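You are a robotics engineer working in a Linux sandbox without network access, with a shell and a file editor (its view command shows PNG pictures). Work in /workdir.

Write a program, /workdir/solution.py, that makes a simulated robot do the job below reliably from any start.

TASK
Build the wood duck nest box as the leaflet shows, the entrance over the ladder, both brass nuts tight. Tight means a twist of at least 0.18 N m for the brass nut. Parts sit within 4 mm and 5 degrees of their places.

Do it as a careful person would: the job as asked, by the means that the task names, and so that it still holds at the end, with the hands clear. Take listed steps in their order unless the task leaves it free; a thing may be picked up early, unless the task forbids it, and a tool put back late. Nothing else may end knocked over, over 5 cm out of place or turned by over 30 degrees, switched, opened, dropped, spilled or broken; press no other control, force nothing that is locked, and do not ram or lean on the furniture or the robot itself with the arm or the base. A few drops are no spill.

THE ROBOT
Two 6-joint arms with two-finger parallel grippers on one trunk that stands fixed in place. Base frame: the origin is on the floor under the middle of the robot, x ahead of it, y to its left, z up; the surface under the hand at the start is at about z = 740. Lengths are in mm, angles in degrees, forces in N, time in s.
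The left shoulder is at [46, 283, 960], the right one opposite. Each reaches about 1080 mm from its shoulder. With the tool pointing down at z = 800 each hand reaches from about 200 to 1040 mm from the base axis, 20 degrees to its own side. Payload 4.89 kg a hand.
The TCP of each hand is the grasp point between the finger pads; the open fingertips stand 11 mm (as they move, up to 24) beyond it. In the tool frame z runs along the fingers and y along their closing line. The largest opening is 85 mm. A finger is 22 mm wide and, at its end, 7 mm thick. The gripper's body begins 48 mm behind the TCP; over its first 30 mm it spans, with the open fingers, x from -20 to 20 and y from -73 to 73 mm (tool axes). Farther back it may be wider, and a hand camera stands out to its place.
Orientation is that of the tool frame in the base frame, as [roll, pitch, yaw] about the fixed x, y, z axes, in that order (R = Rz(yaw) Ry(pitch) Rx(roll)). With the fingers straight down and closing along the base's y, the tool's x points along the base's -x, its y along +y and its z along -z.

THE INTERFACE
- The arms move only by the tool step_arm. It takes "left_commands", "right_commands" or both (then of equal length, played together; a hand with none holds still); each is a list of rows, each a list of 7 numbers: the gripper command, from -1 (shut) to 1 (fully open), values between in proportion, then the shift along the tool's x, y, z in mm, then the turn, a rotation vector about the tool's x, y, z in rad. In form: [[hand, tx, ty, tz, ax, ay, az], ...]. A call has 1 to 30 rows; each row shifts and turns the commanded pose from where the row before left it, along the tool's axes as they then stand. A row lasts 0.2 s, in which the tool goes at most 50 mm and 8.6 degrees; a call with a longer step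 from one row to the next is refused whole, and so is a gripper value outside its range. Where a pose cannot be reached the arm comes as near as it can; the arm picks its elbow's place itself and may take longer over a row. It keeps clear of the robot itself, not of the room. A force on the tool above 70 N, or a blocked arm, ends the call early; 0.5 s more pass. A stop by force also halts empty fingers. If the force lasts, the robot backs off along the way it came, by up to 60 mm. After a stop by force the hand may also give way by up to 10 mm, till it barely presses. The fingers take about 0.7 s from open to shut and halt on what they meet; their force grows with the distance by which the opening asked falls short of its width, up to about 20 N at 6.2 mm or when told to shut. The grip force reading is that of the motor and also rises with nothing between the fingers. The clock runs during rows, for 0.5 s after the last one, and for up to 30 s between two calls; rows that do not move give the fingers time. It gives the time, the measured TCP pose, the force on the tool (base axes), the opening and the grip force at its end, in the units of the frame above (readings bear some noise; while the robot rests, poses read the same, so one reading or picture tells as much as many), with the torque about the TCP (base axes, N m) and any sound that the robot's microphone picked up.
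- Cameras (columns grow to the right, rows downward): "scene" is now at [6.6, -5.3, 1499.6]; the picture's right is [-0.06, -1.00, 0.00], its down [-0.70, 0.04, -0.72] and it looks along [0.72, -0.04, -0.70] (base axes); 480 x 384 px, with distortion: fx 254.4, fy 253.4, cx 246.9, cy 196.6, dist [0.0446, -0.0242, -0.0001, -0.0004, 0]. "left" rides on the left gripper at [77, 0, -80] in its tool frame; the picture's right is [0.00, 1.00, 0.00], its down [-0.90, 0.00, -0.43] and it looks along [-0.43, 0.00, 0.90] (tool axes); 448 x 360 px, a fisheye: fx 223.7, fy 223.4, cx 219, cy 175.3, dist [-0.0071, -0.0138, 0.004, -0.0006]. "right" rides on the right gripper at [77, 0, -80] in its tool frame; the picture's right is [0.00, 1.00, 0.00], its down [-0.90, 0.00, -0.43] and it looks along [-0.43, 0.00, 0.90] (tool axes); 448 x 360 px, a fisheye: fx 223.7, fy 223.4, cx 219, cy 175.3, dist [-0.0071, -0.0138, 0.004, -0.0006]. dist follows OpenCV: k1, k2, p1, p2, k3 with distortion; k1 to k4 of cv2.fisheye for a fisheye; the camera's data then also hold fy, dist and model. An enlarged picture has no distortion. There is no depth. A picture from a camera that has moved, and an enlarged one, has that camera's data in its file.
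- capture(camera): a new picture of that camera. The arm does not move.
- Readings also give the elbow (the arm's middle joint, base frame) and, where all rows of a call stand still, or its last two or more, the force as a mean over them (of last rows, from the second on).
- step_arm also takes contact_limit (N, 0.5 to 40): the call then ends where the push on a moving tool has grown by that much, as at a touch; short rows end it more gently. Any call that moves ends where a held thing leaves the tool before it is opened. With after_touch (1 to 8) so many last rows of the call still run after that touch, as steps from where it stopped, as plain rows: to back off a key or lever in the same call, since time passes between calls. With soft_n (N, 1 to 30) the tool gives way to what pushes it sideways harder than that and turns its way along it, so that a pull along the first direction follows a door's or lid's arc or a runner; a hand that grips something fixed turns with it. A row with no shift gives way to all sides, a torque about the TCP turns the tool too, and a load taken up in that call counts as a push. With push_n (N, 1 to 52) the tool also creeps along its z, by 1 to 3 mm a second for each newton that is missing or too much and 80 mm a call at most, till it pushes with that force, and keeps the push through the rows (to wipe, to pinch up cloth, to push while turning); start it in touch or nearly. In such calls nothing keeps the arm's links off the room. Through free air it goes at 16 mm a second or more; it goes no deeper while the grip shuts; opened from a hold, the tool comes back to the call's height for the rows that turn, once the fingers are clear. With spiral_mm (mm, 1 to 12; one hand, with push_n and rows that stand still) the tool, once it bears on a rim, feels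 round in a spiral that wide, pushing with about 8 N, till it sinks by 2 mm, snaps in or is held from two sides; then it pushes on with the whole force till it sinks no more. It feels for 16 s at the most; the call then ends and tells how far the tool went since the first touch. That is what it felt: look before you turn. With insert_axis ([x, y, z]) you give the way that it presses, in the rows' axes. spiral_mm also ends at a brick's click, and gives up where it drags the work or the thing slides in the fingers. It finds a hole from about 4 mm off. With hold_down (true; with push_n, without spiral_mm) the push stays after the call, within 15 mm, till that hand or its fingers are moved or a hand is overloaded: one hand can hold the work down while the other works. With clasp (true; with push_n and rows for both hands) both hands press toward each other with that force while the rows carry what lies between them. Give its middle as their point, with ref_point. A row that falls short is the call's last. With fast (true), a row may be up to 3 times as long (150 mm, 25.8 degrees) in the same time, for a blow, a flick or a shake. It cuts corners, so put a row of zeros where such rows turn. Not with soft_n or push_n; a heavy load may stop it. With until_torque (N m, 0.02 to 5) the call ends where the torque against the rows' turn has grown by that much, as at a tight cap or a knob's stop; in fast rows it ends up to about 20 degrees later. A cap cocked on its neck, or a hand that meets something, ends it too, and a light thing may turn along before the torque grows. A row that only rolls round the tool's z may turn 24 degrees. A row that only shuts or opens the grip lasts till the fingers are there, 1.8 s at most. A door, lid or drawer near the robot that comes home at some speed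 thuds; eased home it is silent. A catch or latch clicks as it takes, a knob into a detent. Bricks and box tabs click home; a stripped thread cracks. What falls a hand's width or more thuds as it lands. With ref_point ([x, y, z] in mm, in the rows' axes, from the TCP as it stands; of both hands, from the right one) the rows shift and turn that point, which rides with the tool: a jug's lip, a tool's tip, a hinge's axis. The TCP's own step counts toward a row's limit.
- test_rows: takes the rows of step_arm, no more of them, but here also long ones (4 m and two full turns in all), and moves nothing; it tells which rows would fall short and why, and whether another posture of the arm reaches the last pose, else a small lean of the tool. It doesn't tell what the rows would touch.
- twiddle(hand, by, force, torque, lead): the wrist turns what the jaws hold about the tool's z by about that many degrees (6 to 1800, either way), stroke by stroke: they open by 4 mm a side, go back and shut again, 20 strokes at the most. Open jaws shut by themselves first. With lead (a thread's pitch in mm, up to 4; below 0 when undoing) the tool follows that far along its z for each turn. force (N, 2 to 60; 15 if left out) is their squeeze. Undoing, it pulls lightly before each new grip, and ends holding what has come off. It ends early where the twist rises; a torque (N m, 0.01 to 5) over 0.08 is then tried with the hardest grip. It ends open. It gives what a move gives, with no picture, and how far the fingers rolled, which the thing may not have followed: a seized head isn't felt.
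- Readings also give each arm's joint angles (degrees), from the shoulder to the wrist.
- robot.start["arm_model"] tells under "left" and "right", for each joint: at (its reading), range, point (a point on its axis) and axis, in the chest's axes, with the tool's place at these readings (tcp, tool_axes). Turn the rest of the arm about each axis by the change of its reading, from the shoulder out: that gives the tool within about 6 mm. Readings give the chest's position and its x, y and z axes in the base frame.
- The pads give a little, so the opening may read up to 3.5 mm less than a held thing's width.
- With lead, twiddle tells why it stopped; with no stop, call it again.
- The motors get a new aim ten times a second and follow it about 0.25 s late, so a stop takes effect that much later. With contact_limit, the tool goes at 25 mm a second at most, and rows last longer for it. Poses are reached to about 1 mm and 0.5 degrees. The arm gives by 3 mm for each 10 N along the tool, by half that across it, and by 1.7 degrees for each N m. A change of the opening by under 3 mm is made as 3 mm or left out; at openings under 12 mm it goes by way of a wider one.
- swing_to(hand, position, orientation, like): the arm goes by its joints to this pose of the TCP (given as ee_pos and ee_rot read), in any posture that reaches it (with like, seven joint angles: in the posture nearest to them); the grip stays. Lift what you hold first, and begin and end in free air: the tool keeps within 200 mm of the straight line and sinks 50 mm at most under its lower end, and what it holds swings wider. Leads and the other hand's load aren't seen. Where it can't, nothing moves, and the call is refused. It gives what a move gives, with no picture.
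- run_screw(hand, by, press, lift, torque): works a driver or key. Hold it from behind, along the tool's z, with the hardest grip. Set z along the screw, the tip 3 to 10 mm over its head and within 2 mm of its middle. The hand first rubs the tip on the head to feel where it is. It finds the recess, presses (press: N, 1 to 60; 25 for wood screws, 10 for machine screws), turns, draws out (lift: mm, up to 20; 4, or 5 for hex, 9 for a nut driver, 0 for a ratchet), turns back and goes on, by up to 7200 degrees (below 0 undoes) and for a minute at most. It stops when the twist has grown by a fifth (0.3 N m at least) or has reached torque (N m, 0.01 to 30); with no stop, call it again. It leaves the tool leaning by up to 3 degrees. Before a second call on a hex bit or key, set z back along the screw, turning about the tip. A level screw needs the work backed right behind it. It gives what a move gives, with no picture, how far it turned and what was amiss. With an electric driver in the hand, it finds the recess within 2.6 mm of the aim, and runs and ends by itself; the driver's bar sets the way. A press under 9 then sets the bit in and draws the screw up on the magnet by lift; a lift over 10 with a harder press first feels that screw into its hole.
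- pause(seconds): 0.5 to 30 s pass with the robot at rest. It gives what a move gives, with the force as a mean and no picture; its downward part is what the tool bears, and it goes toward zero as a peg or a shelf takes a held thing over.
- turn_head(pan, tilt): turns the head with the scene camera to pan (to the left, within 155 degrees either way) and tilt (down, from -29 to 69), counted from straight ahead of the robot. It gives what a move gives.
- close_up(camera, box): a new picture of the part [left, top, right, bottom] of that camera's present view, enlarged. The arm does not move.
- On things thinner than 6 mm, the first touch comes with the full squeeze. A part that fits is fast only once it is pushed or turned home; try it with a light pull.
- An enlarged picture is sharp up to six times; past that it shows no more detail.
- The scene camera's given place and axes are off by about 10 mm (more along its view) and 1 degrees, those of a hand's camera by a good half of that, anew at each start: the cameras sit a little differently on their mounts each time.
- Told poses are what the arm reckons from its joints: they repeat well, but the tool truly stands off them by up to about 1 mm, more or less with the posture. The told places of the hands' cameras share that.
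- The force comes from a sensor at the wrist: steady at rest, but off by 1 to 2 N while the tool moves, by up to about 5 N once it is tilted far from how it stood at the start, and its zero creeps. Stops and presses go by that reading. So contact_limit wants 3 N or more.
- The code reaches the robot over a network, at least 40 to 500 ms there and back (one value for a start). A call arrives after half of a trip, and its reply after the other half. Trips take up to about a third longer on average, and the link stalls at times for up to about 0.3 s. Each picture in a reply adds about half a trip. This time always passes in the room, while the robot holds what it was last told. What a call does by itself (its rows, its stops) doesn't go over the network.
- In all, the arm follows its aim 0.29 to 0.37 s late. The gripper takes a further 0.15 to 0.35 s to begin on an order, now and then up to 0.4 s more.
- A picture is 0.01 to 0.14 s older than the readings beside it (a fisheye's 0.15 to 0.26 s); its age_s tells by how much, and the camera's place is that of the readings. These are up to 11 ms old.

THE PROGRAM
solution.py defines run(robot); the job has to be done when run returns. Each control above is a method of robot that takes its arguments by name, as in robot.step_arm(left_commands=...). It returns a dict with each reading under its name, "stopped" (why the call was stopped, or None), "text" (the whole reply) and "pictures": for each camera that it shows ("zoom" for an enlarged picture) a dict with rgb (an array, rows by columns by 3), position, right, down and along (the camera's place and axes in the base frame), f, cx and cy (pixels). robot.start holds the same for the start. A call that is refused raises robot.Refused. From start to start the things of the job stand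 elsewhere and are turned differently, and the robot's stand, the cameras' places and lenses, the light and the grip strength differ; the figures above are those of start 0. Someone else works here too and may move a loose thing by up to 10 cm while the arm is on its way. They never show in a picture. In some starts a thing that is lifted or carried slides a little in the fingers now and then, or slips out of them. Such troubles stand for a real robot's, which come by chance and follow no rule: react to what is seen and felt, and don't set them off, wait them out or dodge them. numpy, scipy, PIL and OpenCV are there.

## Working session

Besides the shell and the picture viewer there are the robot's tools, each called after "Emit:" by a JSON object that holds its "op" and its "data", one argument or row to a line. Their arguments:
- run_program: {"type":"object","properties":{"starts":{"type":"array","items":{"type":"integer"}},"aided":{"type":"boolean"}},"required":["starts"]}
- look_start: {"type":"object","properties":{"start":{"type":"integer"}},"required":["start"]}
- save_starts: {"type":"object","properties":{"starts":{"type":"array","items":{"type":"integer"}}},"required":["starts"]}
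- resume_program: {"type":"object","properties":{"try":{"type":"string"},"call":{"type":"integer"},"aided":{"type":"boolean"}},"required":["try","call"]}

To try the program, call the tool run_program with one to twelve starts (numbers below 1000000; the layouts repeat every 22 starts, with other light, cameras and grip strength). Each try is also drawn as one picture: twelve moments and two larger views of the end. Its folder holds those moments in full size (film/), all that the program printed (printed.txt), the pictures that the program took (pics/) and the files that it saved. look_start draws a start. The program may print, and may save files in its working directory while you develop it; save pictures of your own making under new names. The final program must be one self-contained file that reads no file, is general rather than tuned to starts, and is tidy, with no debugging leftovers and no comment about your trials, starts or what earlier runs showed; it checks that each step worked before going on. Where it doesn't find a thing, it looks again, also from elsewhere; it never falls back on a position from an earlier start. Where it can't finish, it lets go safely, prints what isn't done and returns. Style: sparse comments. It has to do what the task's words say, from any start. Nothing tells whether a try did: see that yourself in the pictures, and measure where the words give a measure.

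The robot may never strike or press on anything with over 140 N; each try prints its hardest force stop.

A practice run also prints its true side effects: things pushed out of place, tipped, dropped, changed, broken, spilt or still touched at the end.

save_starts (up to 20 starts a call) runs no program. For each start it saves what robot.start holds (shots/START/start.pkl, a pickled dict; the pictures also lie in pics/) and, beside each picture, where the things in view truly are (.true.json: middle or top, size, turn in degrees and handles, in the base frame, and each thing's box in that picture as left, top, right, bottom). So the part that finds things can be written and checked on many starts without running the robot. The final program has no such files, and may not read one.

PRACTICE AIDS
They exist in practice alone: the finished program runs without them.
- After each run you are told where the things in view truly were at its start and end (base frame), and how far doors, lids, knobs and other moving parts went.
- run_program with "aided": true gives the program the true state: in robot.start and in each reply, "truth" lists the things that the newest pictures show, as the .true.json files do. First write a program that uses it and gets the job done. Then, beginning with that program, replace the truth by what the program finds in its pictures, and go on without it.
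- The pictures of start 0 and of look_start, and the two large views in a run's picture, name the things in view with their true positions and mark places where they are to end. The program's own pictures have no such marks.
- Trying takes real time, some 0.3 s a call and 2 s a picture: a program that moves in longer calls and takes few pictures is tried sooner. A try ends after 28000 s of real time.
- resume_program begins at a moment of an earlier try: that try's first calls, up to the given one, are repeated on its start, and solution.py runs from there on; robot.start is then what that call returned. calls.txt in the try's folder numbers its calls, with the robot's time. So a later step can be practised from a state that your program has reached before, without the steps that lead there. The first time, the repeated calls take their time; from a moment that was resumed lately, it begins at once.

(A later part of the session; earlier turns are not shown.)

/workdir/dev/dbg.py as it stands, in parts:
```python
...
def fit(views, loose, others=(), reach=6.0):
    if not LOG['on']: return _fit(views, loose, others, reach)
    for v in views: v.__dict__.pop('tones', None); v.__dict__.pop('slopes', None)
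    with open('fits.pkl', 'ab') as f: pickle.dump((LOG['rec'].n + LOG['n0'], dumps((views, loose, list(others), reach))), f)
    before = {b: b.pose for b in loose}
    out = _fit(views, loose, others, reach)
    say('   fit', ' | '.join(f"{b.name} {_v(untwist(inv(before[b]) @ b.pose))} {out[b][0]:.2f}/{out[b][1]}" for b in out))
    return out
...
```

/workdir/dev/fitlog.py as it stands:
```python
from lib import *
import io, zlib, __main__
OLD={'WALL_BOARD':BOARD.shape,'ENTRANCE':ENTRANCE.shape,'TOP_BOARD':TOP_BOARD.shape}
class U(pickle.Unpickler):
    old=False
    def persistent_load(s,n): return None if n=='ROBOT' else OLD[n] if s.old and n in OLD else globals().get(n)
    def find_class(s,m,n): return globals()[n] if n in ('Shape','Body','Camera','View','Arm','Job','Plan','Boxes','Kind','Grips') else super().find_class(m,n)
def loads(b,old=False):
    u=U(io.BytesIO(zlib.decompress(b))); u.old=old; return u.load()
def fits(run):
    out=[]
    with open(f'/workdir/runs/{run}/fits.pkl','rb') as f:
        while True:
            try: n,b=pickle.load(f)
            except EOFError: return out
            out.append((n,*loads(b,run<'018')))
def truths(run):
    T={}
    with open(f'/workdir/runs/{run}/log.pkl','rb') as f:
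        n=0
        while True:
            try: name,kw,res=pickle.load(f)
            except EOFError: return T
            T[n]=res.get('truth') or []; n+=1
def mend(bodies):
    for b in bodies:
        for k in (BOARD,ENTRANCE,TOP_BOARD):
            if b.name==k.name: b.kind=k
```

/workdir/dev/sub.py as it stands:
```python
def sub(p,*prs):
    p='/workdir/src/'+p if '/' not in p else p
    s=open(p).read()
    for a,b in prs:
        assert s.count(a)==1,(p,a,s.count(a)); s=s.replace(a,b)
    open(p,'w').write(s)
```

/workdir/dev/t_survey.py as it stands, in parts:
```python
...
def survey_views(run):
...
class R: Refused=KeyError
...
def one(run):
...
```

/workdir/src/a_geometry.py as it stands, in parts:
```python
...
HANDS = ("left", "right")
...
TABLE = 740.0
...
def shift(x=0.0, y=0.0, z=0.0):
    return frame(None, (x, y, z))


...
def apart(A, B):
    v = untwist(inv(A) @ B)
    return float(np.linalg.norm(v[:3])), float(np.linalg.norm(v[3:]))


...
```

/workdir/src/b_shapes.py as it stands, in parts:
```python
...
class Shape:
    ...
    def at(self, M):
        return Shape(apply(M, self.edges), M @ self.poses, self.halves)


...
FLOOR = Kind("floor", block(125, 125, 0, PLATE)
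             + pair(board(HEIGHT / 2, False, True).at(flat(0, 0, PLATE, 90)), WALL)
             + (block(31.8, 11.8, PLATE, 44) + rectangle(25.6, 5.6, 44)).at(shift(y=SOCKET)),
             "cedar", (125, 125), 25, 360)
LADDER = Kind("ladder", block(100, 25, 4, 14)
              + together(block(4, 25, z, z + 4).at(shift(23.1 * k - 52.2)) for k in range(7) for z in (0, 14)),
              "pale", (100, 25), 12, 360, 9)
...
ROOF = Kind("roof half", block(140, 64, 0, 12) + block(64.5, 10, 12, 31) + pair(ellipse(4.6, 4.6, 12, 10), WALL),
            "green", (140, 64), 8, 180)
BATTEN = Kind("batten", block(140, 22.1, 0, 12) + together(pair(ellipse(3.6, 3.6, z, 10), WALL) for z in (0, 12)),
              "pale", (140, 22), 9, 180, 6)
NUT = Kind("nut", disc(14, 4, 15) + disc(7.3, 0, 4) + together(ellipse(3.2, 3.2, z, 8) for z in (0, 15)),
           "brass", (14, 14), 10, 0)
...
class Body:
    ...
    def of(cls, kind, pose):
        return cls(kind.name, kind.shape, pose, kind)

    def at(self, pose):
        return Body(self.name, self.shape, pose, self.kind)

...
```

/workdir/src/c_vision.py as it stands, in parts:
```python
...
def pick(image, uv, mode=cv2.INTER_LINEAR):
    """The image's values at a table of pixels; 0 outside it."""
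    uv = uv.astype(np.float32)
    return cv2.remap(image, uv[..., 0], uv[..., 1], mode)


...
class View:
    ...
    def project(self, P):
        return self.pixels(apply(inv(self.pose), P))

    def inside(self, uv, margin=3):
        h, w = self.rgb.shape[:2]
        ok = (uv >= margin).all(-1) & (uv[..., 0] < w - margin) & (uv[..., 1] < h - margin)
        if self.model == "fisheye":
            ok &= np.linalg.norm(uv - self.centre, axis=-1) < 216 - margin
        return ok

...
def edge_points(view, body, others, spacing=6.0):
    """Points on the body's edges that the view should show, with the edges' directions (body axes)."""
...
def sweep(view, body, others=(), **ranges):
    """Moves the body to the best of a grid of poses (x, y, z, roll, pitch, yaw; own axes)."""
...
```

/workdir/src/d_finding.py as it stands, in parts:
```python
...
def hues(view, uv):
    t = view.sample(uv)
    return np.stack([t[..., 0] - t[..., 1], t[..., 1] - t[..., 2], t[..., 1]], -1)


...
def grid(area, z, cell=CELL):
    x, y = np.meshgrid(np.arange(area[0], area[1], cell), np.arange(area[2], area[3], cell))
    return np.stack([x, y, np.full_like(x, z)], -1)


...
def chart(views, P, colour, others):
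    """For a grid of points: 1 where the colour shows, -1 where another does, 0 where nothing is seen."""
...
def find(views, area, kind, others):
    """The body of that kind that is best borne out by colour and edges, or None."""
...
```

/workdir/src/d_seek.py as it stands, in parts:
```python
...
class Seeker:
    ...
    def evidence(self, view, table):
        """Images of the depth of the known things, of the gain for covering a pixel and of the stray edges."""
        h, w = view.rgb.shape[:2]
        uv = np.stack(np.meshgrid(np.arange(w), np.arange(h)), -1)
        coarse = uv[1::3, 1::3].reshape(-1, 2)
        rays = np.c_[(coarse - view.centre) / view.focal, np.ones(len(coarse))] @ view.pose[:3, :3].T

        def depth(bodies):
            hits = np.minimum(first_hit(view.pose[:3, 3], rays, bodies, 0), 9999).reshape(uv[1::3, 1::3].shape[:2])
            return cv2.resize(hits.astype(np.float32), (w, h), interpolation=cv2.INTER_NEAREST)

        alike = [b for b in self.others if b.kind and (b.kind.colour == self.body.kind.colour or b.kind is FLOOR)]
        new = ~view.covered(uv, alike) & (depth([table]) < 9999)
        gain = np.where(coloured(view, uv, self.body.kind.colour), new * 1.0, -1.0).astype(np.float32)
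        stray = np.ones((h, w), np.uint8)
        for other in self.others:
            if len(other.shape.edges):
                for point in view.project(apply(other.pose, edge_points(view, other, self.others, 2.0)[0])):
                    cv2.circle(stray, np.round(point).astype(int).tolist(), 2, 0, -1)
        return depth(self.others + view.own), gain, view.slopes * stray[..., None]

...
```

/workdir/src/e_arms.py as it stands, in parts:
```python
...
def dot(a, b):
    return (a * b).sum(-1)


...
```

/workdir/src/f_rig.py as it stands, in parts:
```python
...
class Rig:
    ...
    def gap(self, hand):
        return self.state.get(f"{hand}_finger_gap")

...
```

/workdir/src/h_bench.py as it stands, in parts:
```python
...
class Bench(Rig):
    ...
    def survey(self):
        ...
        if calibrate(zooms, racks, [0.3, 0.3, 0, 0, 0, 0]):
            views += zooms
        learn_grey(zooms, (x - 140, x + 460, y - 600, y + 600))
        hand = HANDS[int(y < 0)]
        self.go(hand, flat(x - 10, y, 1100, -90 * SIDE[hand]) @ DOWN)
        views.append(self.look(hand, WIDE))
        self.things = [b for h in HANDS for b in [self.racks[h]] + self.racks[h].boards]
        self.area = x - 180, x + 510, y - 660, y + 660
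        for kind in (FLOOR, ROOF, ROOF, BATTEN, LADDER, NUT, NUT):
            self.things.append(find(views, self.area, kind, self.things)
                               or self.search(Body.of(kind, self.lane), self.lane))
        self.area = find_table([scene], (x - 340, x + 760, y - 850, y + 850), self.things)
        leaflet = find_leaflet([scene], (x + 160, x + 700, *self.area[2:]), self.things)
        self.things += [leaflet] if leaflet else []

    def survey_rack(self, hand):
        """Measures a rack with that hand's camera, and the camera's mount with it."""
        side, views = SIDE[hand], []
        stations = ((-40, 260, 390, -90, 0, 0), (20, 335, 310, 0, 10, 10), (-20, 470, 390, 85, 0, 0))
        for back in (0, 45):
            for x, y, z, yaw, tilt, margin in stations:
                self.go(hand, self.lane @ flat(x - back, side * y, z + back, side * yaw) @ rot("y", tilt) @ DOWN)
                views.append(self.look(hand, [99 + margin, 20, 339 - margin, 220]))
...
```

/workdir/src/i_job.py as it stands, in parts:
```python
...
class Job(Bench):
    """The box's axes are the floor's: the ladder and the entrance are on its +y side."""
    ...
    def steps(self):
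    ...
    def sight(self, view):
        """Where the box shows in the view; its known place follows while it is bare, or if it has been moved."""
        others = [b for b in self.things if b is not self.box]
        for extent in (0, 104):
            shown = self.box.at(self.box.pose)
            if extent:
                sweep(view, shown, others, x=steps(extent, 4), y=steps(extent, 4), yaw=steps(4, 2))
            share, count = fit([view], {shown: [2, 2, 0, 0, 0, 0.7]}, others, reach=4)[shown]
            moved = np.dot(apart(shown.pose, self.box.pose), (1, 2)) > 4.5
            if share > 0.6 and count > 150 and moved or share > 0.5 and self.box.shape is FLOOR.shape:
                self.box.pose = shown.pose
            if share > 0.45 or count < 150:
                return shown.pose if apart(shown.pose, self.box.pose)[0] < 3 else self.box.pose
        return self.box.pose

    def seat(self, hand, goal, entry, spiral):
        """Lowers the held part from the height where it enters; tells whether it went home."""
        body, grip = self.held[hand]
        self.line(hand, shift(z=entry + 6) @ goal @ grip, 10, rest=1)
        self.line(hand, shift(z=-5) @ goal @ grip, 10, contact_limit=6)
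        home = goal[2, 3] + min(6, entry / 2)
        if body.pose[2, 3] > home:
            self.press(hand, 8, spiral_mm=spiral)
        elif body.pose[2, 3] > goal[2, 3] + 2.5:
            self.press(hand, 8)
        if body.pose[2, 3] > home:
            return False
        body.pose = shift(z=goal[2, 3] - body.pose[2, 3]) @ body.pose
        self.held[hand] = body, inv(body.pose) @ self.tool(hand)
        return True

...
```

```bash
cd /workdir/dev; python - <<'E'
from sub import sub
import re
s=open('../src/i_job.py').read()
a=s.index("        for extent in (0, 104):"); b=s.index("    def seat(")
new='''
        def fitted(start, extent=0):
            shown = self.box.at(self.box.pose @ start)
            if extent:
                sweep(view, shown, others, x=steps(extent, 3), y=steps(extent, 3), yaw=steps(3, 3))
            return *fit([view], {shown: [2, 2, 0, 0, 0, 0.7]}, others, reach=4)[shown], shown.pose

        share, count, pose = found = fitted(np.eye(4))
        if share < 0.6 and count > 150:
            elsewhere = [fitted(shift(x, y), 36) for x in (-70, 0, 70) for y in (-70, 0, 70)]
            better = [option for option in elsewhere if option[0] > max(0.6, share + 0.15) and option[1] > 150]
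            share, count, pose = max(better, key=lambda option: (option[0] - 0.45) * option[1], default=found)
        moved = np.dot(apart(pose, self.box.pose), (1, 2)) > 4.5
        if share > 0.6 and count > 150 and moved or share > 0.5 and self.box.shape is FLOOR.shape:
            self.box.pose = pose
        return pose if (share > 0.45 or count < 150) and apart(pose, self.box.pose)[0] < 3 else self.box.pose

'''
open('../src/i_job.py','w').write(s[:a]+new+s[b:])
E
grep -v PADDING ../runs/024_start95/printed.txt | cut -c1-200 | tail -22; cat ../src/d_finding.py | sed -n 1,110p; cat t_seek.py
```

```text
  22 rack [740 336] 0 | rack [739 -335] -0 | floor [885 -11] -103 | roof half [1067 -348] 21 | roof half [963 307] 97 | batten [772 -558] 1 | ladder [646 -15] -77 | nut [672 142] 0 | nut [1241 327] -0
  22 == 1 the ladder  t=43 real=63538
  25    fit nut [-0.6 -0.1 0.0 0.0 -0.0 0.0] 0.99/142
  28   took nut NUT_GRIPS right at [671.3 142.3 740.0] 0 [-0.00 -0.00 1.00] grip [-1.6 -5.9 28.2] [0.09 0.33 -0.94] off [0.5 0.0 0.1 -0.3 0.1 0.3] gap 28.1
  31    step_arm right {'contact_limit': 4} [615.5 -621.6 768.0] F [0.0 0.3 0.7] gap 28.1 -> CONTACT | 
  34    fit nut [-1.1 1.2 0.0 0.0 -0.0 0.0] 0.99/142
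  34   set down at [617.6 -615.7 740.0] 0 [0.00 0.00 1.00]
  36    fit ladder [0.9 -0.6 0.0 0.0 -0.0 0.1] 0.77/415
  39   took ladder LADDER_GRIPS right at [645.7 -15.9 740.0] -77 [-0.00 0.00 1.00] grip [-4.3 0.0 25.2] [-0.71 0.00 -0.71] off [0.2 0.0 0.1 0.1 0.1 0.2] gap 50.2
  40   LETTING GO (test) of ladder row 14 of 20 [810.7 -65.8 907.8] -57
test drop: trying again
  49   SEEK ladder False spot [811 -66 778] middle [649.6 -30.4 749.0] -77 x [0.23 -0.97 0.00] z [-0.00 0.00 1.00]
  55   SEEK ladder False spot [811 -66 778] middle [649.6 -30.4 749.0] -77 x [0.23 -0.97 0.00] z [-0.00 0.00 1.00]
  62   SEEK ladder False spot [718 -165 760] middle [649.6 -30.4 749.0] -77 x [0.23 -0.97 0.00] z [-0.00 0.00 1.00]
  70   SEEK ladder False spot [998 -165 760] middle [649.6 -30.4 749.0] -77 x [0.23 -0.97 0.00] z [-0.00 0.00 1.00]
  78   SEEK ladder False spot [718 172 760] middle [649.6 -30.4 749.0] -77 x [0.23 -0.97 0.00] z [-0.00 0.00 1.00]
  84   SEEK ladder False spot [998 172 771] middle [649.6 -30.4 749.0] -77 x [0.23 -0.97 0.00] z [-0.00 0.00 1.00]
  91   SEEK ladder False spot [718 -502 760] middle [649.6 -30.4 749.0] -77 x [0.23 -0.97 0.00] z [-0.00 0.00 1.00]
  98   SEEK ladder False spot [998 -502 760] middle [649.6 -30.4 749.0] -77 x [0.23 -0.97 0.00] z [-0.00 0.00 1.00]
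 105   SEEK ladder False spot [718 509 760] middle [649.6 -30.4 749.0] -77 x [0.23 -0.97 0.00] z [-0.00 0.00 1.00]
 112   SEEK ladder False spot [998 509 760] middle [649.6 -30.4 749.0] -77 x [0.23 -0.97 0.00] z [-0.00 0.00 1.00]
 113 FAILED the ladder was not found


# ---------------------------------------------------------------- finding things by their colour

# Ranges of red over green, green over blue and brightness (logarithms), counted from the table's.
COLOURS = {
    "table": ((-0.06, 0.07), (-0.06, 0.09), (-1.2, 0.18)),
    "paper": ((-0.12, 0.02), (-0.14, 0.05), (0.15, 2.0)),
    "cedar": ((0.21, 0.8), (0.2, 1.3), (-2.0, 0.45)),
    "green": ((-0.45, -0.07), (0.1, 0.7), (-2.0, 0.2)),
    "pale": ((-0.08, 0.2), (0.07, 0.42), (-0.05, 2.0)),
    "brass": ((-0.08, 0.28), (0.38, 1.8), (-0.6, 0.7)),
}
CELL, LEAFLET = 3.0, 440.0


def hues(view, uv):
    t = view.sample(uv)
    return np.stack([t[..., 0] - t[..., 1], t[..., 1] - t[..., 2], t[..., 1]], -1)


def coloured(view, uv, colour):
    low, high = np.array(COLOURS[colour]).T
    c = hues(view, uv) - view.camera.grey
    return ((c > low) & (c < high)).all(-1)


def grid(area, z, cell=CELL):
    x, y = np.meshgrid(np.arange(area[0], area[1], cell), np.arange(area[2], area[3], cell))
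    return np.stack([x, y, np.full_like(x, z)], -1)


def learn_grey(views, area):
    """The commonest dull colour on the table is the table's."""
    seen = []
    for view in views:
        uv = view.project(grid(area, TABLE, 8.0))
        seen.append(hues(view, uv)[view.inside(uv)])
    c = np.concatenate(seen)
    c = c[(np.abs(c[:, :2] - 0.09) < 0.2).all(1) & (c[:, 2] > 4.3)]
    tries = c[::len(c) // 60 + 1]
    grey = max(tries, key=lambda g: (np.abs(c - g) < (0.03, 0.03, 0.15)).all(1).sum())
    views[0].camera.grey = np.median(c[(np.abs(c - grey) < (0.05, 0.05, 0.3)).all(1)], axis=0)


def chart(views, P, colour, others):
    """For a grid of points: 1 where the colour shows, -1 where another does, 0 where nothing is seen."""
    total, count = np.zeros(P.shape[:2]), np.zeros(P.shape[:2])
    for view in views:
        uv = view.project(P)
        seen = view.inside(uv) & ~view.covered(uv, others)
        total += seen * np.where(coloured(view, uv, colour), 1, -1)
        count += seen
    return (total / np.maximum(count, 1)).astype(np.float32)


def blobs(views, area, kind, others, count=3):
    """The likeliest poses on the table for a flat thing of that kind, with their scores."""
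    a, b = kind.half
    margin = math.hypot(a, b) + 15
    P = grid(np.add(area, (-margin, margin, -margin, margin)), TABLE + kind.level)
    image = chart(views, P, kind.colour, others)
    x, y = np.meshgrid(*[steps(margin, CELL)] * 2)
    yaws = [0.0] if kind.period == 0 else np.arange(0, 90 if a == b else 180, 5.0)
    scores = []
    for yaw in yaws:
        c, s = math.cos(math.radians(yaw)), math.sin(math.radians(yaw))
        out = np.maximum(np.abs(c * x + s * y) - a, np.abs(c * y - s * x) - b) if kind.period else np.hypot(x, y) - a
        core, ring = out < -1, (out > 3) & (out < 14)
        scores.append(cv2.filter2D(image, -1, (core / core.sum() - ring / ring.sum()).astype(np.float32) / 2))
    score, which = np.max(scores, 0), np.argmax(scores, 0)
    score[(P[..., 0] < area[0]) | (P[..., 0] > area[1]) | (P[..., 1] < area[2]) | (P[..., 1] > area[3])] = 0
    found = []
    while len(found) < count and score.max() > 0.2:
        at = np.unravel_index(score.argmax(), score.shape)
        found.append((flat(*P[at][:2], TABLE, yaws[which[at]]), float(score[at])))
        score[np.linalg.norm(P - P[at], axis=-1) < 1.6 * b] = 0
    return found


LYING = [8, 8, 0, 0, 0, 4]


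def settle(views, body, others, extent, turn):
    """Fits a body that lies flat near its present pose; gives the share of its edges found and their number."""
    view = max(views, key=lambda v: len(edge_points(v, body, others)[0]))
    if extent > 3:
        sweep(view, body, others, x=steps(extent, 2), y=steps(extent, 2), yaw=steps(turn, 1.5))
    return fit(views, {body: np.multiply(LYING, [1, 1, 1, 1, 1, turn > 0])}, others, reach=3.5)[body]


def borne_out(views, body, others):
    """Whether a fair part of the body is seen to hide the table, and it cuts into nothing else."""
    a, b = body.kind.half
    P = apply(body.pose, grid((-0.7 * a, 0.71 * a, -0.7 * b, 0.71 * b), body.kind.level, 0.2 * b))
    bare = chart(views, P, "table", others)
    solids = Boxes.join([Boxes.of(other.shape, other.pose) for other in others])
    return ((bare < 0).mean() > max(0.25, 2 * (bare > 0).mean())
            and Boxes.of(body.shape, body.pose[None]).distance(solids)[0] > -3)


def guesses(kind):
    """The turns that leave the outline alike but not the thing."""
    return range(0, kind.period or 1, 90 if kind.half[0] == kind.half[1] else 180)


def find(views, area, kind, others):
    """The body of that kind that is best borne out by colour and edges, or None."""
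    best, merit = None, 0.0
    candidates = blobs(views, area, kind, others)
"""t_seek.py GLOB : replays the saved seeks and compares with the truth"""
from fitlog import *
from multiprocessing import Pool
import functools
TR=functools.lru_cache(2)(truths)
def one(f):
    run=f.split('/')[-2]; n=int(f.split('seek')[1][:-4])
    views,body,others,area,spot=loads(open(f,'rb').read())
    old=[l for l in open(f'../runs/{run}/printed.txt') if l.startswith(f'{n:4d}   SEEK')]
    body.shape=body.kind.shape
    t=time.time(); ok=seek(views,body,others,area,spot)
    mid=apply(body.pose,body.centre)
    was='True' in old[0]; m=np.array(old[0].split('middle [')[1].split(']')[0].split(),float); z=np.array(old[0].split(' z [')[1].split(']')[0].split(),float)
    bad=ok!=was or ok and (np.linalg.norm((m-mid)[:2])>3 or z@body.pose[:3,2]<.97)
    return bad,f"{run} {n} {body.name} {ok} was {was} mid {mid.round()} z {body.pose[:3,2].round(2)} was {m.round()} {z} {time.time()-t:.0f}s"
if __name__=='__main__':
    fs=[f for f in sorted(glob.glob(f'../runs/{sys.argv[1]}/seek*.bin')) if not any(x in f for x in ('018_start47','018_start55','018_start50'))]
    with Pool(2) as p: res=p.map(one,fs,4)
    for bad,r in res:
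        if bad or '-v' in sys.argv: print(r)
    print(sum(not b for b,_ in res),'of',len(res))
```

```bash
cd /workdir/dev; python - <<'E'
DEBUG=True
from fitlog import *
T=truths('024_start95')
seen={}
for n in (0,20,21,22,49,112):
    print(n,[(t['name'],t['centre'],t['yaw'],t['tilt']) for t in T[n] if 'board' not in t['name'] and 'wall' not in t['name']])
ims=[]
for n in (49,55):
    views,body,others,area,spot=loads(open(f'../runs/024_start95/seek{n}.bin','rb').read())
    ims.append(np.hstack([cv2.resize(v.rgb[...,::-1],(448,392)) for v in views]))
cv2.imwrite('v/a.png',np.vstack(ims))
E
sed -n 110,160p ../src/d_finding.py; grep -v PADDING ../runs/024_start95/printed.txt | head -3
```

```text
0 [('nest box floor', [884.0, -12.0, 777.0], 77.0, 0), ('duckling ladder', [646.0, -15.0, 749.0], 13.0, 90)]
20 [('nest box floor', [884.0, -12.0, 777.0], 77.0, 0), ('duckling ladder', [646.0, -15.0, 749.0], 13.0, 90)]
21 [('nest box floor', [884.0, -12.0, 777.0], 77.0, 0), ('duckling ladder', [646.0, -15.0, 749.0], 13.0, 90)]
22 [('nest box floor', [884.0, -12.0, 777.0], 77.0, 0), ('duckling ladder', [646.0, -15.0, 749.0], 13.0, 90)]
49 [('nest box floor', [884.0, -12.0, 777.0], 77.0, 0), ('duckling ladder', [869.0, -54.0, 768.0], 66.0, 90)]
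112 [('nest box floor', [884.0, -12.0, 777.0], 77.0, 0), ('duckling ladder', [869.0, -54.0, 768.0], 66.0, 90)]
    candidates = blobs(views, area, kind, others)
    for pose, score in candidates:
        if score < 0.7 * candidates[0][1]:
            break
        for turn in guesses(kind):
            body = Body.of(kind, pose @ rot("z", turn))
            share, count = settle(views, body, others, kind.half[1] / 8 + 5, 4.5 * (kind.period > 0))
            if share > 0.55 and count > 12 and share + score > merit and borne_out(views, body, others):
                best, merit = body, share + score
    return best


def longest_run(values):
    """Start and end of the stretch with the greatest sum."""
    total = np.r_[0, np.cumsum(values)]
    end = int((total - np.minimum.accumulate(total)).argmax())
    return int(total[:end + 1].argmin()), end - 1


def find_table(views, area, others):
    """The table top's bounds: near, far, right, left."""
    P = grid(area, TABLE)
    image = chart(views, P, "table", others)
    right, left = longest_run(image[:, image.shape[1] // 3:2 * image.shape[1] // 3].sum(1))
    near, far = longest_run(image[right:left + 1].sum(0))
    return P[0, near, 0], P[0, far, 0], P[right, 0, 1], P[left, 0, 1]


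def find_leaflet(views, area, others):
    """A block behind the leaflet's lower edge, or None."""
    P = grid(area, TABLE)
    paper = (chart(views, P, "paper", others) > 0).astype(np.uint8)
    paper = cv2.morphologyEx(cv2.morphologyEx(paper, cv2.MORPH_CLOSE, np.ones((5, 5))), cv2.MORPH_OPEN, np.ones((5, 5)))
    outlines = cv2.findContours(paper, cv2.RETR_EXTERNAL, cv2.CHAIN_APPROX_SIMPLE)[0]
    outline = max(outlines, key=cv2.contourArea, default=None)
    if outline is None or cv2.contourArea(outline) * CELL ** 2 < 5000:
        return None
    hull = cv2.approxPolyDP(cv2.convexHull(outline), 2.5, True)[:, 0]
    corners = P[hull[:, 1], hull[:, 0]]
    a, b = max(zip(corners, np.roll(corners, 1, axis=0)), key=lambda e: e[1][1] - e[0][1])
    pose = flat(*a, math.degrees(math.atan2(a[0] - b[0], b[1] - a[1])))
    Q = apply(inv(pose), P[outline[:, 0, 1], outline[:, 0, 0]])
    ends = Q[Q[:, 0] < 50, 1]
    unseen = max(6, LEAFLET - np.ptp(ends))
    return Body("leaflet", cuboid((-6, ends.min() - unseen, 0), (200, ends.max() + unseen, 330)), pose)
   0 == 0 finding the parts  t=0 real=63459
  22 rack [740 336] 0 | rack [739 -335] -0 | floor [885 -11] -103 | roof half [1067 -348] 21 | roof half [963 307] 97 | batten [772 -558] 1 | ladder [646 -15] -77 | nut [672 142] 0 | nut [1241 327] -0 | leaflet [1107 140] 5 [568 1345 -652 659]
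  22 == 1 the ladder  t=43 real=63538
```

View /workdir/dev/v/a.png

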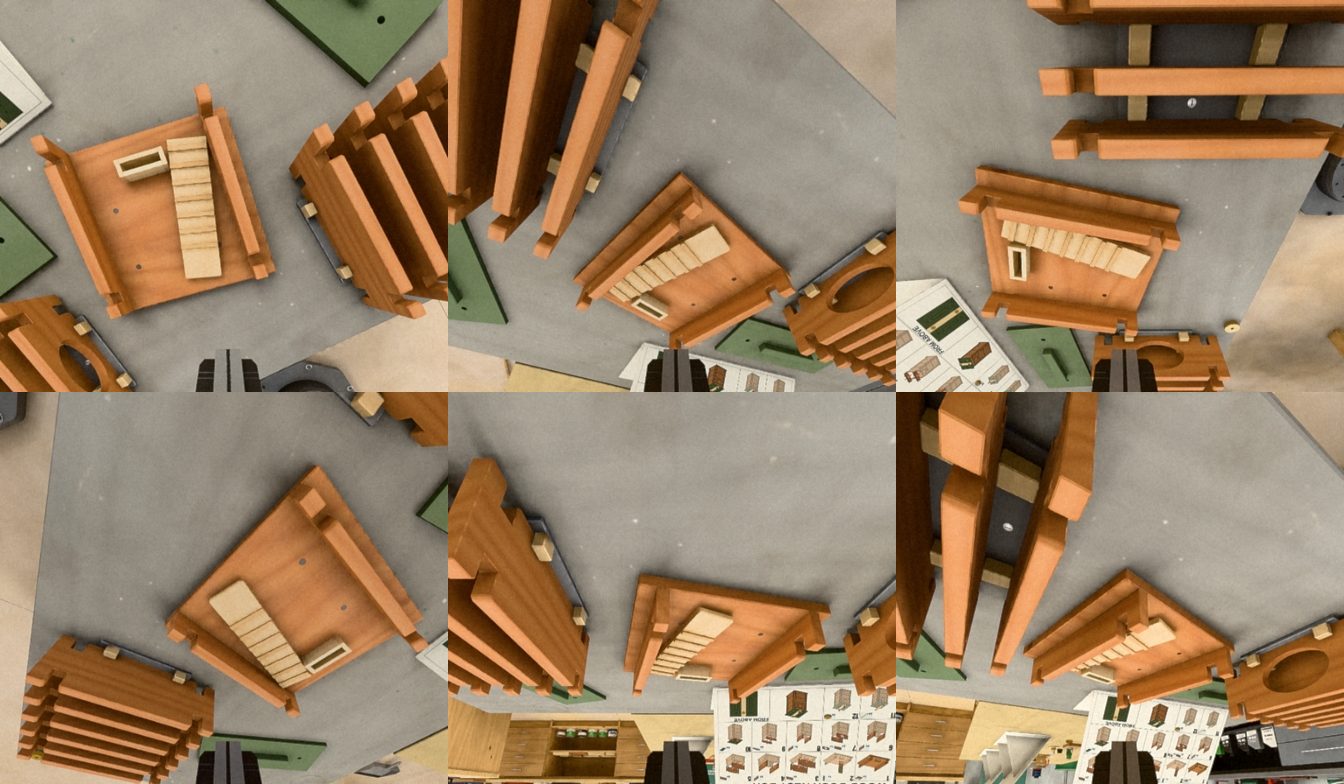

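```bash
cd /workdir/dev; python - <<'E'
from sub import sub
sub('d_seek.py',("if b.kind and (b.kind.colour == self.body.kind.colour or b.kind is FLOOR)]","if b.kind and b.kind.colour == self.body.kind.colour]"))
E
ls ../runs/024_start95/pics | head -30; cat t_survey.py | head -50; (time python t_seek.py "024_*") 2>&1 | tail -40
```

```text
000_left.json
000_left.png
000_right.json
000_right.png
000_scene.json
000_scene.png
004_scene.json
004_scene.png
007_zoom.json
007_zoom.png
009_zoom.json
009_zoom.png
012_zoom.json
012_zoom.png
016_zoom.json
016_zoom.png
018_zoom.json
018_zoom.png
021_zoom.json
021_zoom.png
023_zoom.json
023_zoom.png
024_zoom.json
024_zoom.png
025_zoom.json
025_zoom.png
028_zoom.json
028_zoom.png
033_zoom.json
033_zoom.png
"""replays the survey of recorded runs: t_survey.py RUNGLOB... [-v]"""
from fitlog import *
import os
from multiprocessing import Pool
def survey_views(run):
    f=open(f'/workdir/runs/{run}/log.pkl','rb'); out=[]; start=None; state=None
    while len(out)<11:
        name,kw,res=pickle.load(f)
        for p in (res.get('pictures') or {}).values(): p['rgb']=cv2.imdecode(p['rgb'],1)
        start=start or res
        if 'left_ee_pos' in res: state=res
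        if name in('capture','close_up'): out.append((kw['camera'],list(res['pictures'].values())[0],state))
    return start,out
class R: Refused=KeyError
V='-v' in sys.argv
_cal=calibrate; _fit=fit
def calibrate(views,body,spread,**k):
    s=body.pose; r=_cal(views,body,spread,**k)
    if V: print(' cal',views[0].camera.name,s[:3,3],'->',body.pose[:3,3],round(yaw_of(body.pose),1),untwist(views[0].camera.pose))
    return r
def fit(views,loose,*a,**k):
    r=_fit(views,loose,*a,**k)
    if V:
        for b in r:
            if 'rack' in b.name: print('   fit',len(views),b.pose[:3,3],untwist(b.pose)[3:],np.round(r[b],2))
    return r
import lib; lib.calibrate=calibrate; lib.fit=fit
def one(run):
    start,P=survey_views(run); r=R(); r.start=start
    job=Job(r); job.go=lambda *a,**k:None; job.park=lambda h:None
    def look(name,box=None):
        c,p,job.state=P.pop(0); assert c==name
        return View(p,job.cameras[name],job.gap(name))
    job.look=look
    def search(body,around): print(run,'NOT FOUND',body.name); return body
    job.search=search
    t=time.time()
    try: job.survey()
    except Failed as e: return f'{run} FAILED {e}'
    T={t['name']:t for t in start['truth']}; ly=T['entrance board']['centre'][1]-203
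    err=[job.racks[h].pose[:2,3]-(740,ly+335*SIDE[h]) for h in HANDS]
    fl=job.parts(FLOOR)[0].pose[:2,3]-T['nest box floor']['centre'][:2]
    return f"{run} racks {err[0].round(1)} {yaw_of(job.racks['left'].pose):.1f} {err[1].round(1)} {yaw_of(job.racks['right'].pose):.1f} floor {fl.round(1)} {time.time()-t:.0f}s"
if __name__=='__main__':
    runs=[os.path.basename(r) for g in sys.argv[1:] if g[0]!='-' for r in sorted(glob.glob('/workdir/runs/'+g))]
    with Pool(2) as p:
        for s in p.imap(one,runs): print(s,flush=True)
Still running in the background as job /tmp/bash_jobs.1000/178f0c10a9fc (pid 9678).
```

```bash
cd /workdir/dev; python - <<'E'
import cv2,numpy as np
ims=[cv2.imread(f'../runs/024_start95/pics/{n}_zoom.png') for n in ('023','024','025','028')]
cv2.imwrite('v/b.png',np.vstack([np.hstack([cv2.resize(i,(600,450)) for i in ims[k:k+2]]) for k in (0,2)]))
E
```

```text
(no output)
```

View /workdir/dev/v/b.png

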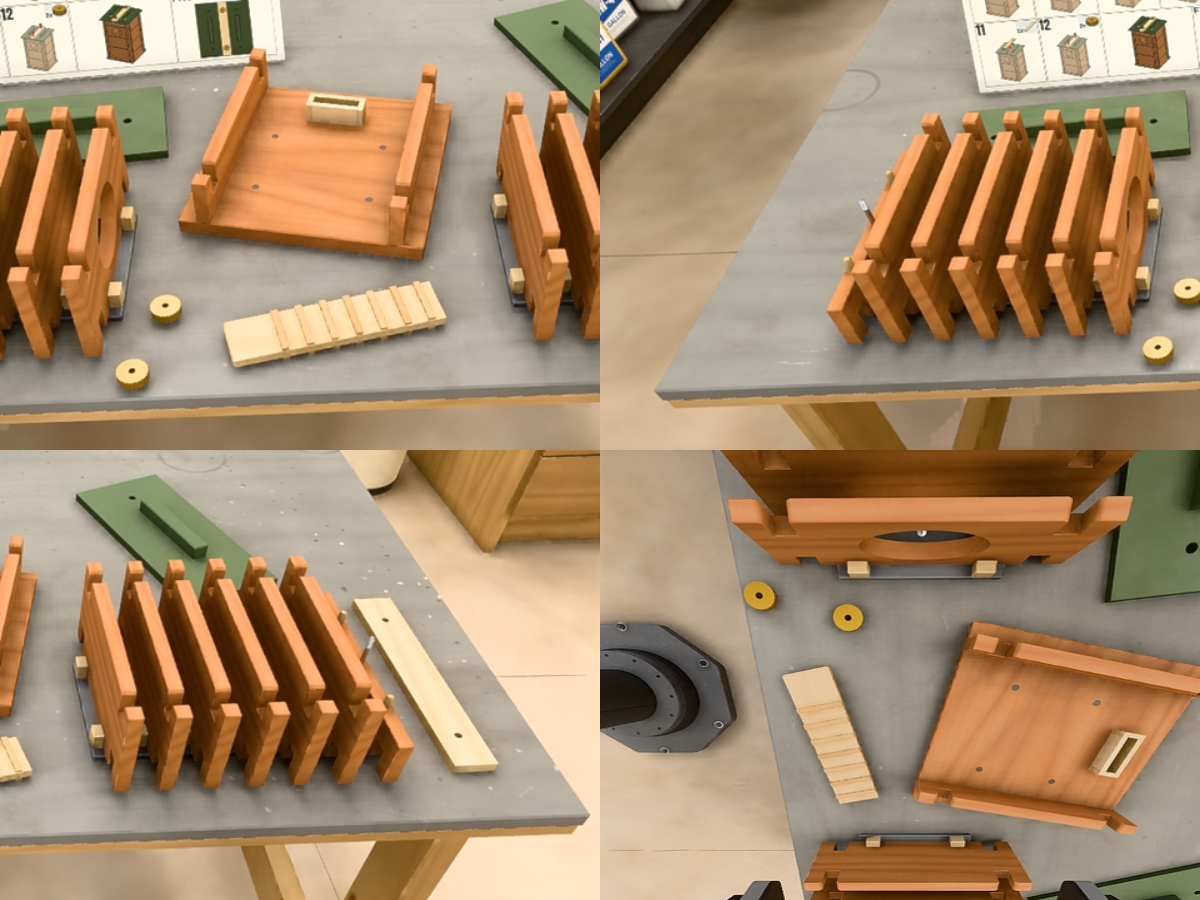

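```bash
cd /workdir/dev; cat > y5.py <<'E'
import sys; run=sys.argv[1]; sys.argv=['x']
import t_survey,lib
from t_survey import *
_b=lib.blobs; _s=lib.settle; _bo=lib.borne_out
def blobs(views,area,kind,others,count=3):
    r=_b(views,area,kind,others,count)
    if kind is NUT: print('blobs',[(p[:2,3].round(),round(s,2)) for p,s in r])
    return r
def settle(views,body,*a):
    r=_s(views,body,*a)
    if body.kind is NUT: print('  settle',body.pose[:2,3],r,_bo(views,body,a[0]),[len(edge_points(v,body,a[0])[0]) for v in views])
    return r
lib.blobs=blobs; lib.settle=settle
print(one(run))
E
python y5.py 024_start95; cat /tmp/bash_jobs.1000/178f0c10a9fc/stdout | tail -5
```

```text
    return f"{run} racks {err[0].round(1)} {yaw_of(job.racks['left'].pose):.1f} {err[1].round(1)} {yaw_of(job.racks['right'].pose):.1f} floor {fl.round(1)} {time.time()-t:.0f}s"
if __name__=='__main__':
    runs=[os.path.basename(r) for g in sys.argv[1:] if g[0]!='-' for r in sorted(glob.glob('/workdir/runs/'+g))]
    with Pool(2) as p:
        for s in p.imap(one,runs): print(s,flush=True)Traceback (most recent call last):
  File "/workdir/dev/y5.py", line 14, in <module>
    print(one(run))
          ~~~^^^^^
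  File "/workdir/dev/t_survey.py", line 29, in one
    start,P=survey_views(run); r=R(); r.start=start
            ~~~~~~~~~~~~^^^^^
  File "/workdir/dev/t_survey.py", line 6, in survey_views
    f=open(f'/workdir/runs/{run}/log.pkl','rb'); out=[]; start=None; state=None
FileNotFoundError: [Errno 2] No such file or directory: '/workdir/runs/<function run at 0x7f1748b31260>/log.pkl'
```

```bash
cd /workdir/dev; sed -i 's/run=sys.argv\[1\]/RUN=sys.argv[1]/; s/print(one(run))/print(one(RUN))/' y5.py; python y5.py 024_start95; ls ../runs/024_*/seek*.bin | wc -l; top -bn1 | head -12
```

```text
blobs [(array([672., 139.]), 0.61), (array([1233.,  319.]), 0.45), (array([ 624., -335.]), 0.4)]
  settle [671.94 142.33] (0.9761904761904762, 84) True [12, 16, 0, 0, 0, 0, 20, 12, 0, 24]
  settle [1241.21  326.74] (0.7, 20) True [0, 0, 0, 0, 0, 0, 9, 11, 0, 0]
blobs [(array([672., 142.]), 0.5), (array([1233.,  319.]), 0.45), (array([ 624., -335.]), 0.4)]
  settle [671.93 142.35] (0.9759036144578314, 83) False [12, 16, 0, 0, 0, 0, 20, 12, 0, 24]
  settle [1241.21  326.74] (0.7, 20) True [0, 0, 0, 0, 0, 0, 9, 11, 0, 0]
  settle [ 627.6  -328.48] (0.4444444444444444, 36) False [0, 0, 0, 9, 10, 4, 0, 0, 14, 0]
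024_start95 racks [-0.1  0.9] 0.1 [-0.8 -0.3] -0.0 floor [0.8 1.1] 22s
149
top - 10:19:39 up 10:58,  0 users,  load average: 3.97, 3.24, 2.01
Tasks: 87 total, 3 running, 84 sleep, 0 d-sleep, 0 stopped, 0 zombie
%Cpu(s):100.0 us,  0.0 sy,  0.0 ni,  0.0 id,  0.0 wa,  0.0 hi,  0.0 si,  0.0 st 
MiB Mem :   3984.7 total,   3015.1 free,    630.6 used,    581.8 buff/cache     
MiB Swap:      0.0 total,      0.0 free,      0.0 used.   3354.2 avail Mem 

  PID USER      PR  NI    VIRT    RES    SHR S  %CPU  %MEM     TIME+ COMMAND
 9691 agent     20   0  569904 142564  23940 R 115.6   3.5  10:10.60 python3.13
 9690 agent     20   0  605360 177000  23940 R  81.9   4.3  10:09.32 python3.13
    1 root      10 -10   66068  14260  10072 S   0.0   0.3   3:02.99 process_a+
    2 root      20   0       0      0      0 S   0.0   0.0   0:00.00 kthreadd
    3 root      20   0       0      0      0 S   0.0   0.0   0:00.00 pool_work+
```

```bash
cd /workdir/dev; cat > y5.py <<'E'
import sys; RUN=sys.argv[1]; sys.argv=['x']
import t_survey,lib
from t_survey import *
_b=lib.blobs
def blobs(views,area,kind,others,count=3):
    r=_b(views,area,kind,others,count)
    if kind is NUT:
        P=grid((550,710,110,210),TABLE+10,1.0); ims=[]
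        for v in views:
            uv=v.project(P)
            if not v.inside(uv).any(): continue
            im=pick(np.ascontiguousarray(v.rgb[...,::-1]),uv); c=chart([v],P,'brass',others)
            ims.append(np.vstack([im,np.repeat(((c+1)*127).astype('u1')[...,None],3,2)]))
            print(v.camera.name,[(hues(v,v.project(np.array([[p]],float)))-v.camera.grey)[0,0] for p in ((672+7,142,755),(592+7,168,755))])
        cv2.imwrite('v/b.png',cv2.resize(np.hstack(ims),None,fx=1.4,fy=1.4)); sys.exit()
    return r
lib.blobs=blobs
print(one(RUN))
E
python y5.py 024_start95
```

```text
left [array([0.16, 0.51, 0.21], dtype=float32), array([0.3 , 0.28, 0.06], dtype=float32)]
left [array([0.17, 0.53, 0.18], dtype=float32), array([0.31, 0.28, 0.03], dtype=float32)]
left [array([ 0.53,  0.46, -1.33], dtype=float32), array([ 0.03,  0.01, -0.06], dtype=float32)]
right [array([ 0.03,  0.04, -0.34], dtype=float32), array([-0.01, -0.02,  0.03], dtype=float32)]
scene [array([0.07, 0.22, 0.23], dtype=float32), array([0.08, 0.25, 0.22], dtype=float32)]
scene [array([0.06, 0.21, 0.24], dtype=float32), array([0.08, 0.25, 0.22], dtype=float32)]
left [array([0.2 , 0.91, 0.11], dtype=float32), array([0.19, 0.94, 0.09], dtype=float32)]
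```

View /workdir/dev/v/b.png

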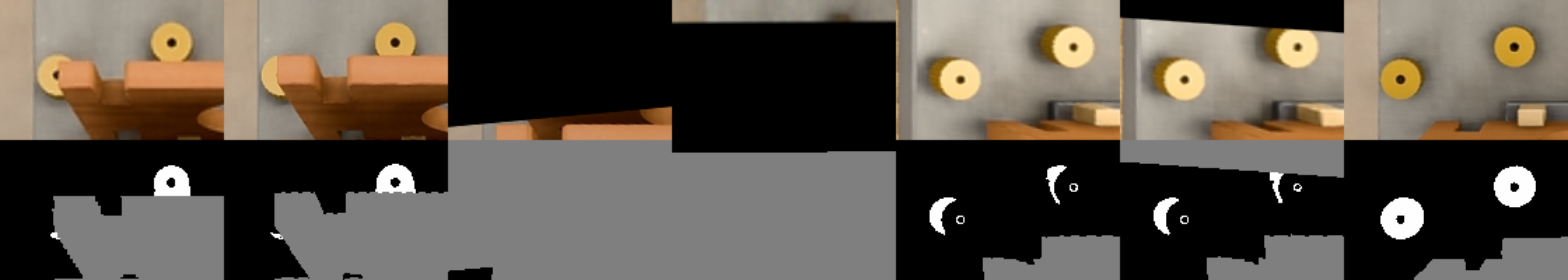

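```bash
cd /workdir/dev; python - <<'E'
from sub import sub
sub('h_bench.py',('''        for kind in (FLOOR, ROOF, ROOF, BATTEN, LADDER, NUT, NUT):
            self.things.append(find(views, self.area, kind, self.things)
                               or self.search(Body.of(kind, self.lane), self.lane))
''','''        self.locate(views, FLOOR, ROOF, ROOF, BATTEN, LADDER)
'''),('''        self.things += [leaflet] if leaflet else []
''','''        self.things += [leaflet] if leaflet else []
        self.locate(views, NUT, NUT)

    def locate(self, views, *kinds):
        hand_views = [view for view in views if view.camera.name in HANDS]
        for kind in kinds:
            self.things.append(find(views, self.area, kind, self.things) or find(hand_views, self.area, kind, self.things)
                               or self.search(Body.of(kind, self.lane), self.lane))
'''))
E
cat > y6.py <<'E'
"""survey replay: all things found vs. what the run printed"""
import sys; G=sys.argv[1:]; sys.argv=['x']
import t_survey,lib,re
from t_survey import *
def two(RUN):
    try: start,P=survey_views(RUN)
    except Exception as e: return RUN+' no log'
    r=R(); r.start=start
    job=Job(r); job.go=lambda *a,**k:None; job.park=lambda h:None
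    def look(name,box=None):
        c,p,job.state=P.pop(0); assert c==name
        return View(p,job.cameras[name],job.gap(name))
    job.look=look; msg=[]
    def search(body,around): msg.append('NOT FOUND '+body.name); return body
    job.search=search
    try: job.survey()
    except Exception as e: return f'{RUN} FAILED {e!r}'
    line=[l for l in open(f'/workdir/runs/{RUN}/printed.txt') if 'rack [' in l]
    old=[(m[0].strip(),float(m[1]),float(m[2])) for m in re.findall(r'([a-z ]+) \[(-?\d+) (-?\d+)\]',line[0])] if line else []
    for b in job.things:
        if 'board' not in b.name and not any(n==b.name and np.hypot(x-b.pose[0,3],y-b.pose[1,3])<4 for n,x,y in old): msg.append(f'{b.name} {b.pose[:2,3].round()}')
    return f'{RUN} {msg}'
if __name__=='__main__':
    runs=[os.path.basename(r) for g in G for r in sorted(glob.glob('/workdir/runs/'+g))]
    with Pool(2) as p:
        for s in p.imap(two,runs): print(s,flush=True)
E
sleep 200; cat /tmp/bash_jobs.1000/178f0c10a9fc/stdout | tail -n +80
```

```text
024_start90 297 top board True was True mid [ 784. -195.  777.] z [-0.11  0.99  0.  ] was [ 785. -203.  777.] [-0.11  0.99  0.  ] 11s
024_start92 72 ladder True was True mid [628. 186. 750.] z [-0.09  0.    1.  ] was [627. 170. 750.] [-0.09  0.    1.  ] 13s
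024_start94 375 top board True was True mid [ 785. -397.  776.] z [-0.07 -1.   -0.01] was [ 786. -389.  776.] [-0.07 -1.   -0.01] 11s
024_start95 49 ladder True was False mid [868. -54. 768.] z [-0.01 -0.01  1.  ] was [650. -30. 749.] [-0.  0.  1.] 11s
024_start95 55 ladder True was False mid [857. -48. 772.] z [0.08 0.14 0.99] was [650. -30. 749.] [-0.  0.  1.] 11s
024_start95 62 ladder True was False mid [870. -54. 768.] z [-0.   -0.02  1.  ] was [650. -30. 749.] [-0.  0.  1.] 12s
024_start95 70 ladder True was False mid [868. -53. 766.] z [-0.   -0.02  1.  ] was [650. -30. 749.] [-0.  0.  1.] 11s
024_start95 78 ladder True was False mid [871. -53. 770.] z [0.06 0.03 1.  ] was [650. -30. 749.] [-0.  0.  1.] 8s
024_start95 84 ladder True was False mid [869. -52. 771.] z [0.05 0.07 1.  ] was [650. -30. 749.] [-0.  0.  1.] 6s
138 of 149

real	14m0.412s
user	26m50.233s
sys	0m5.403s
```

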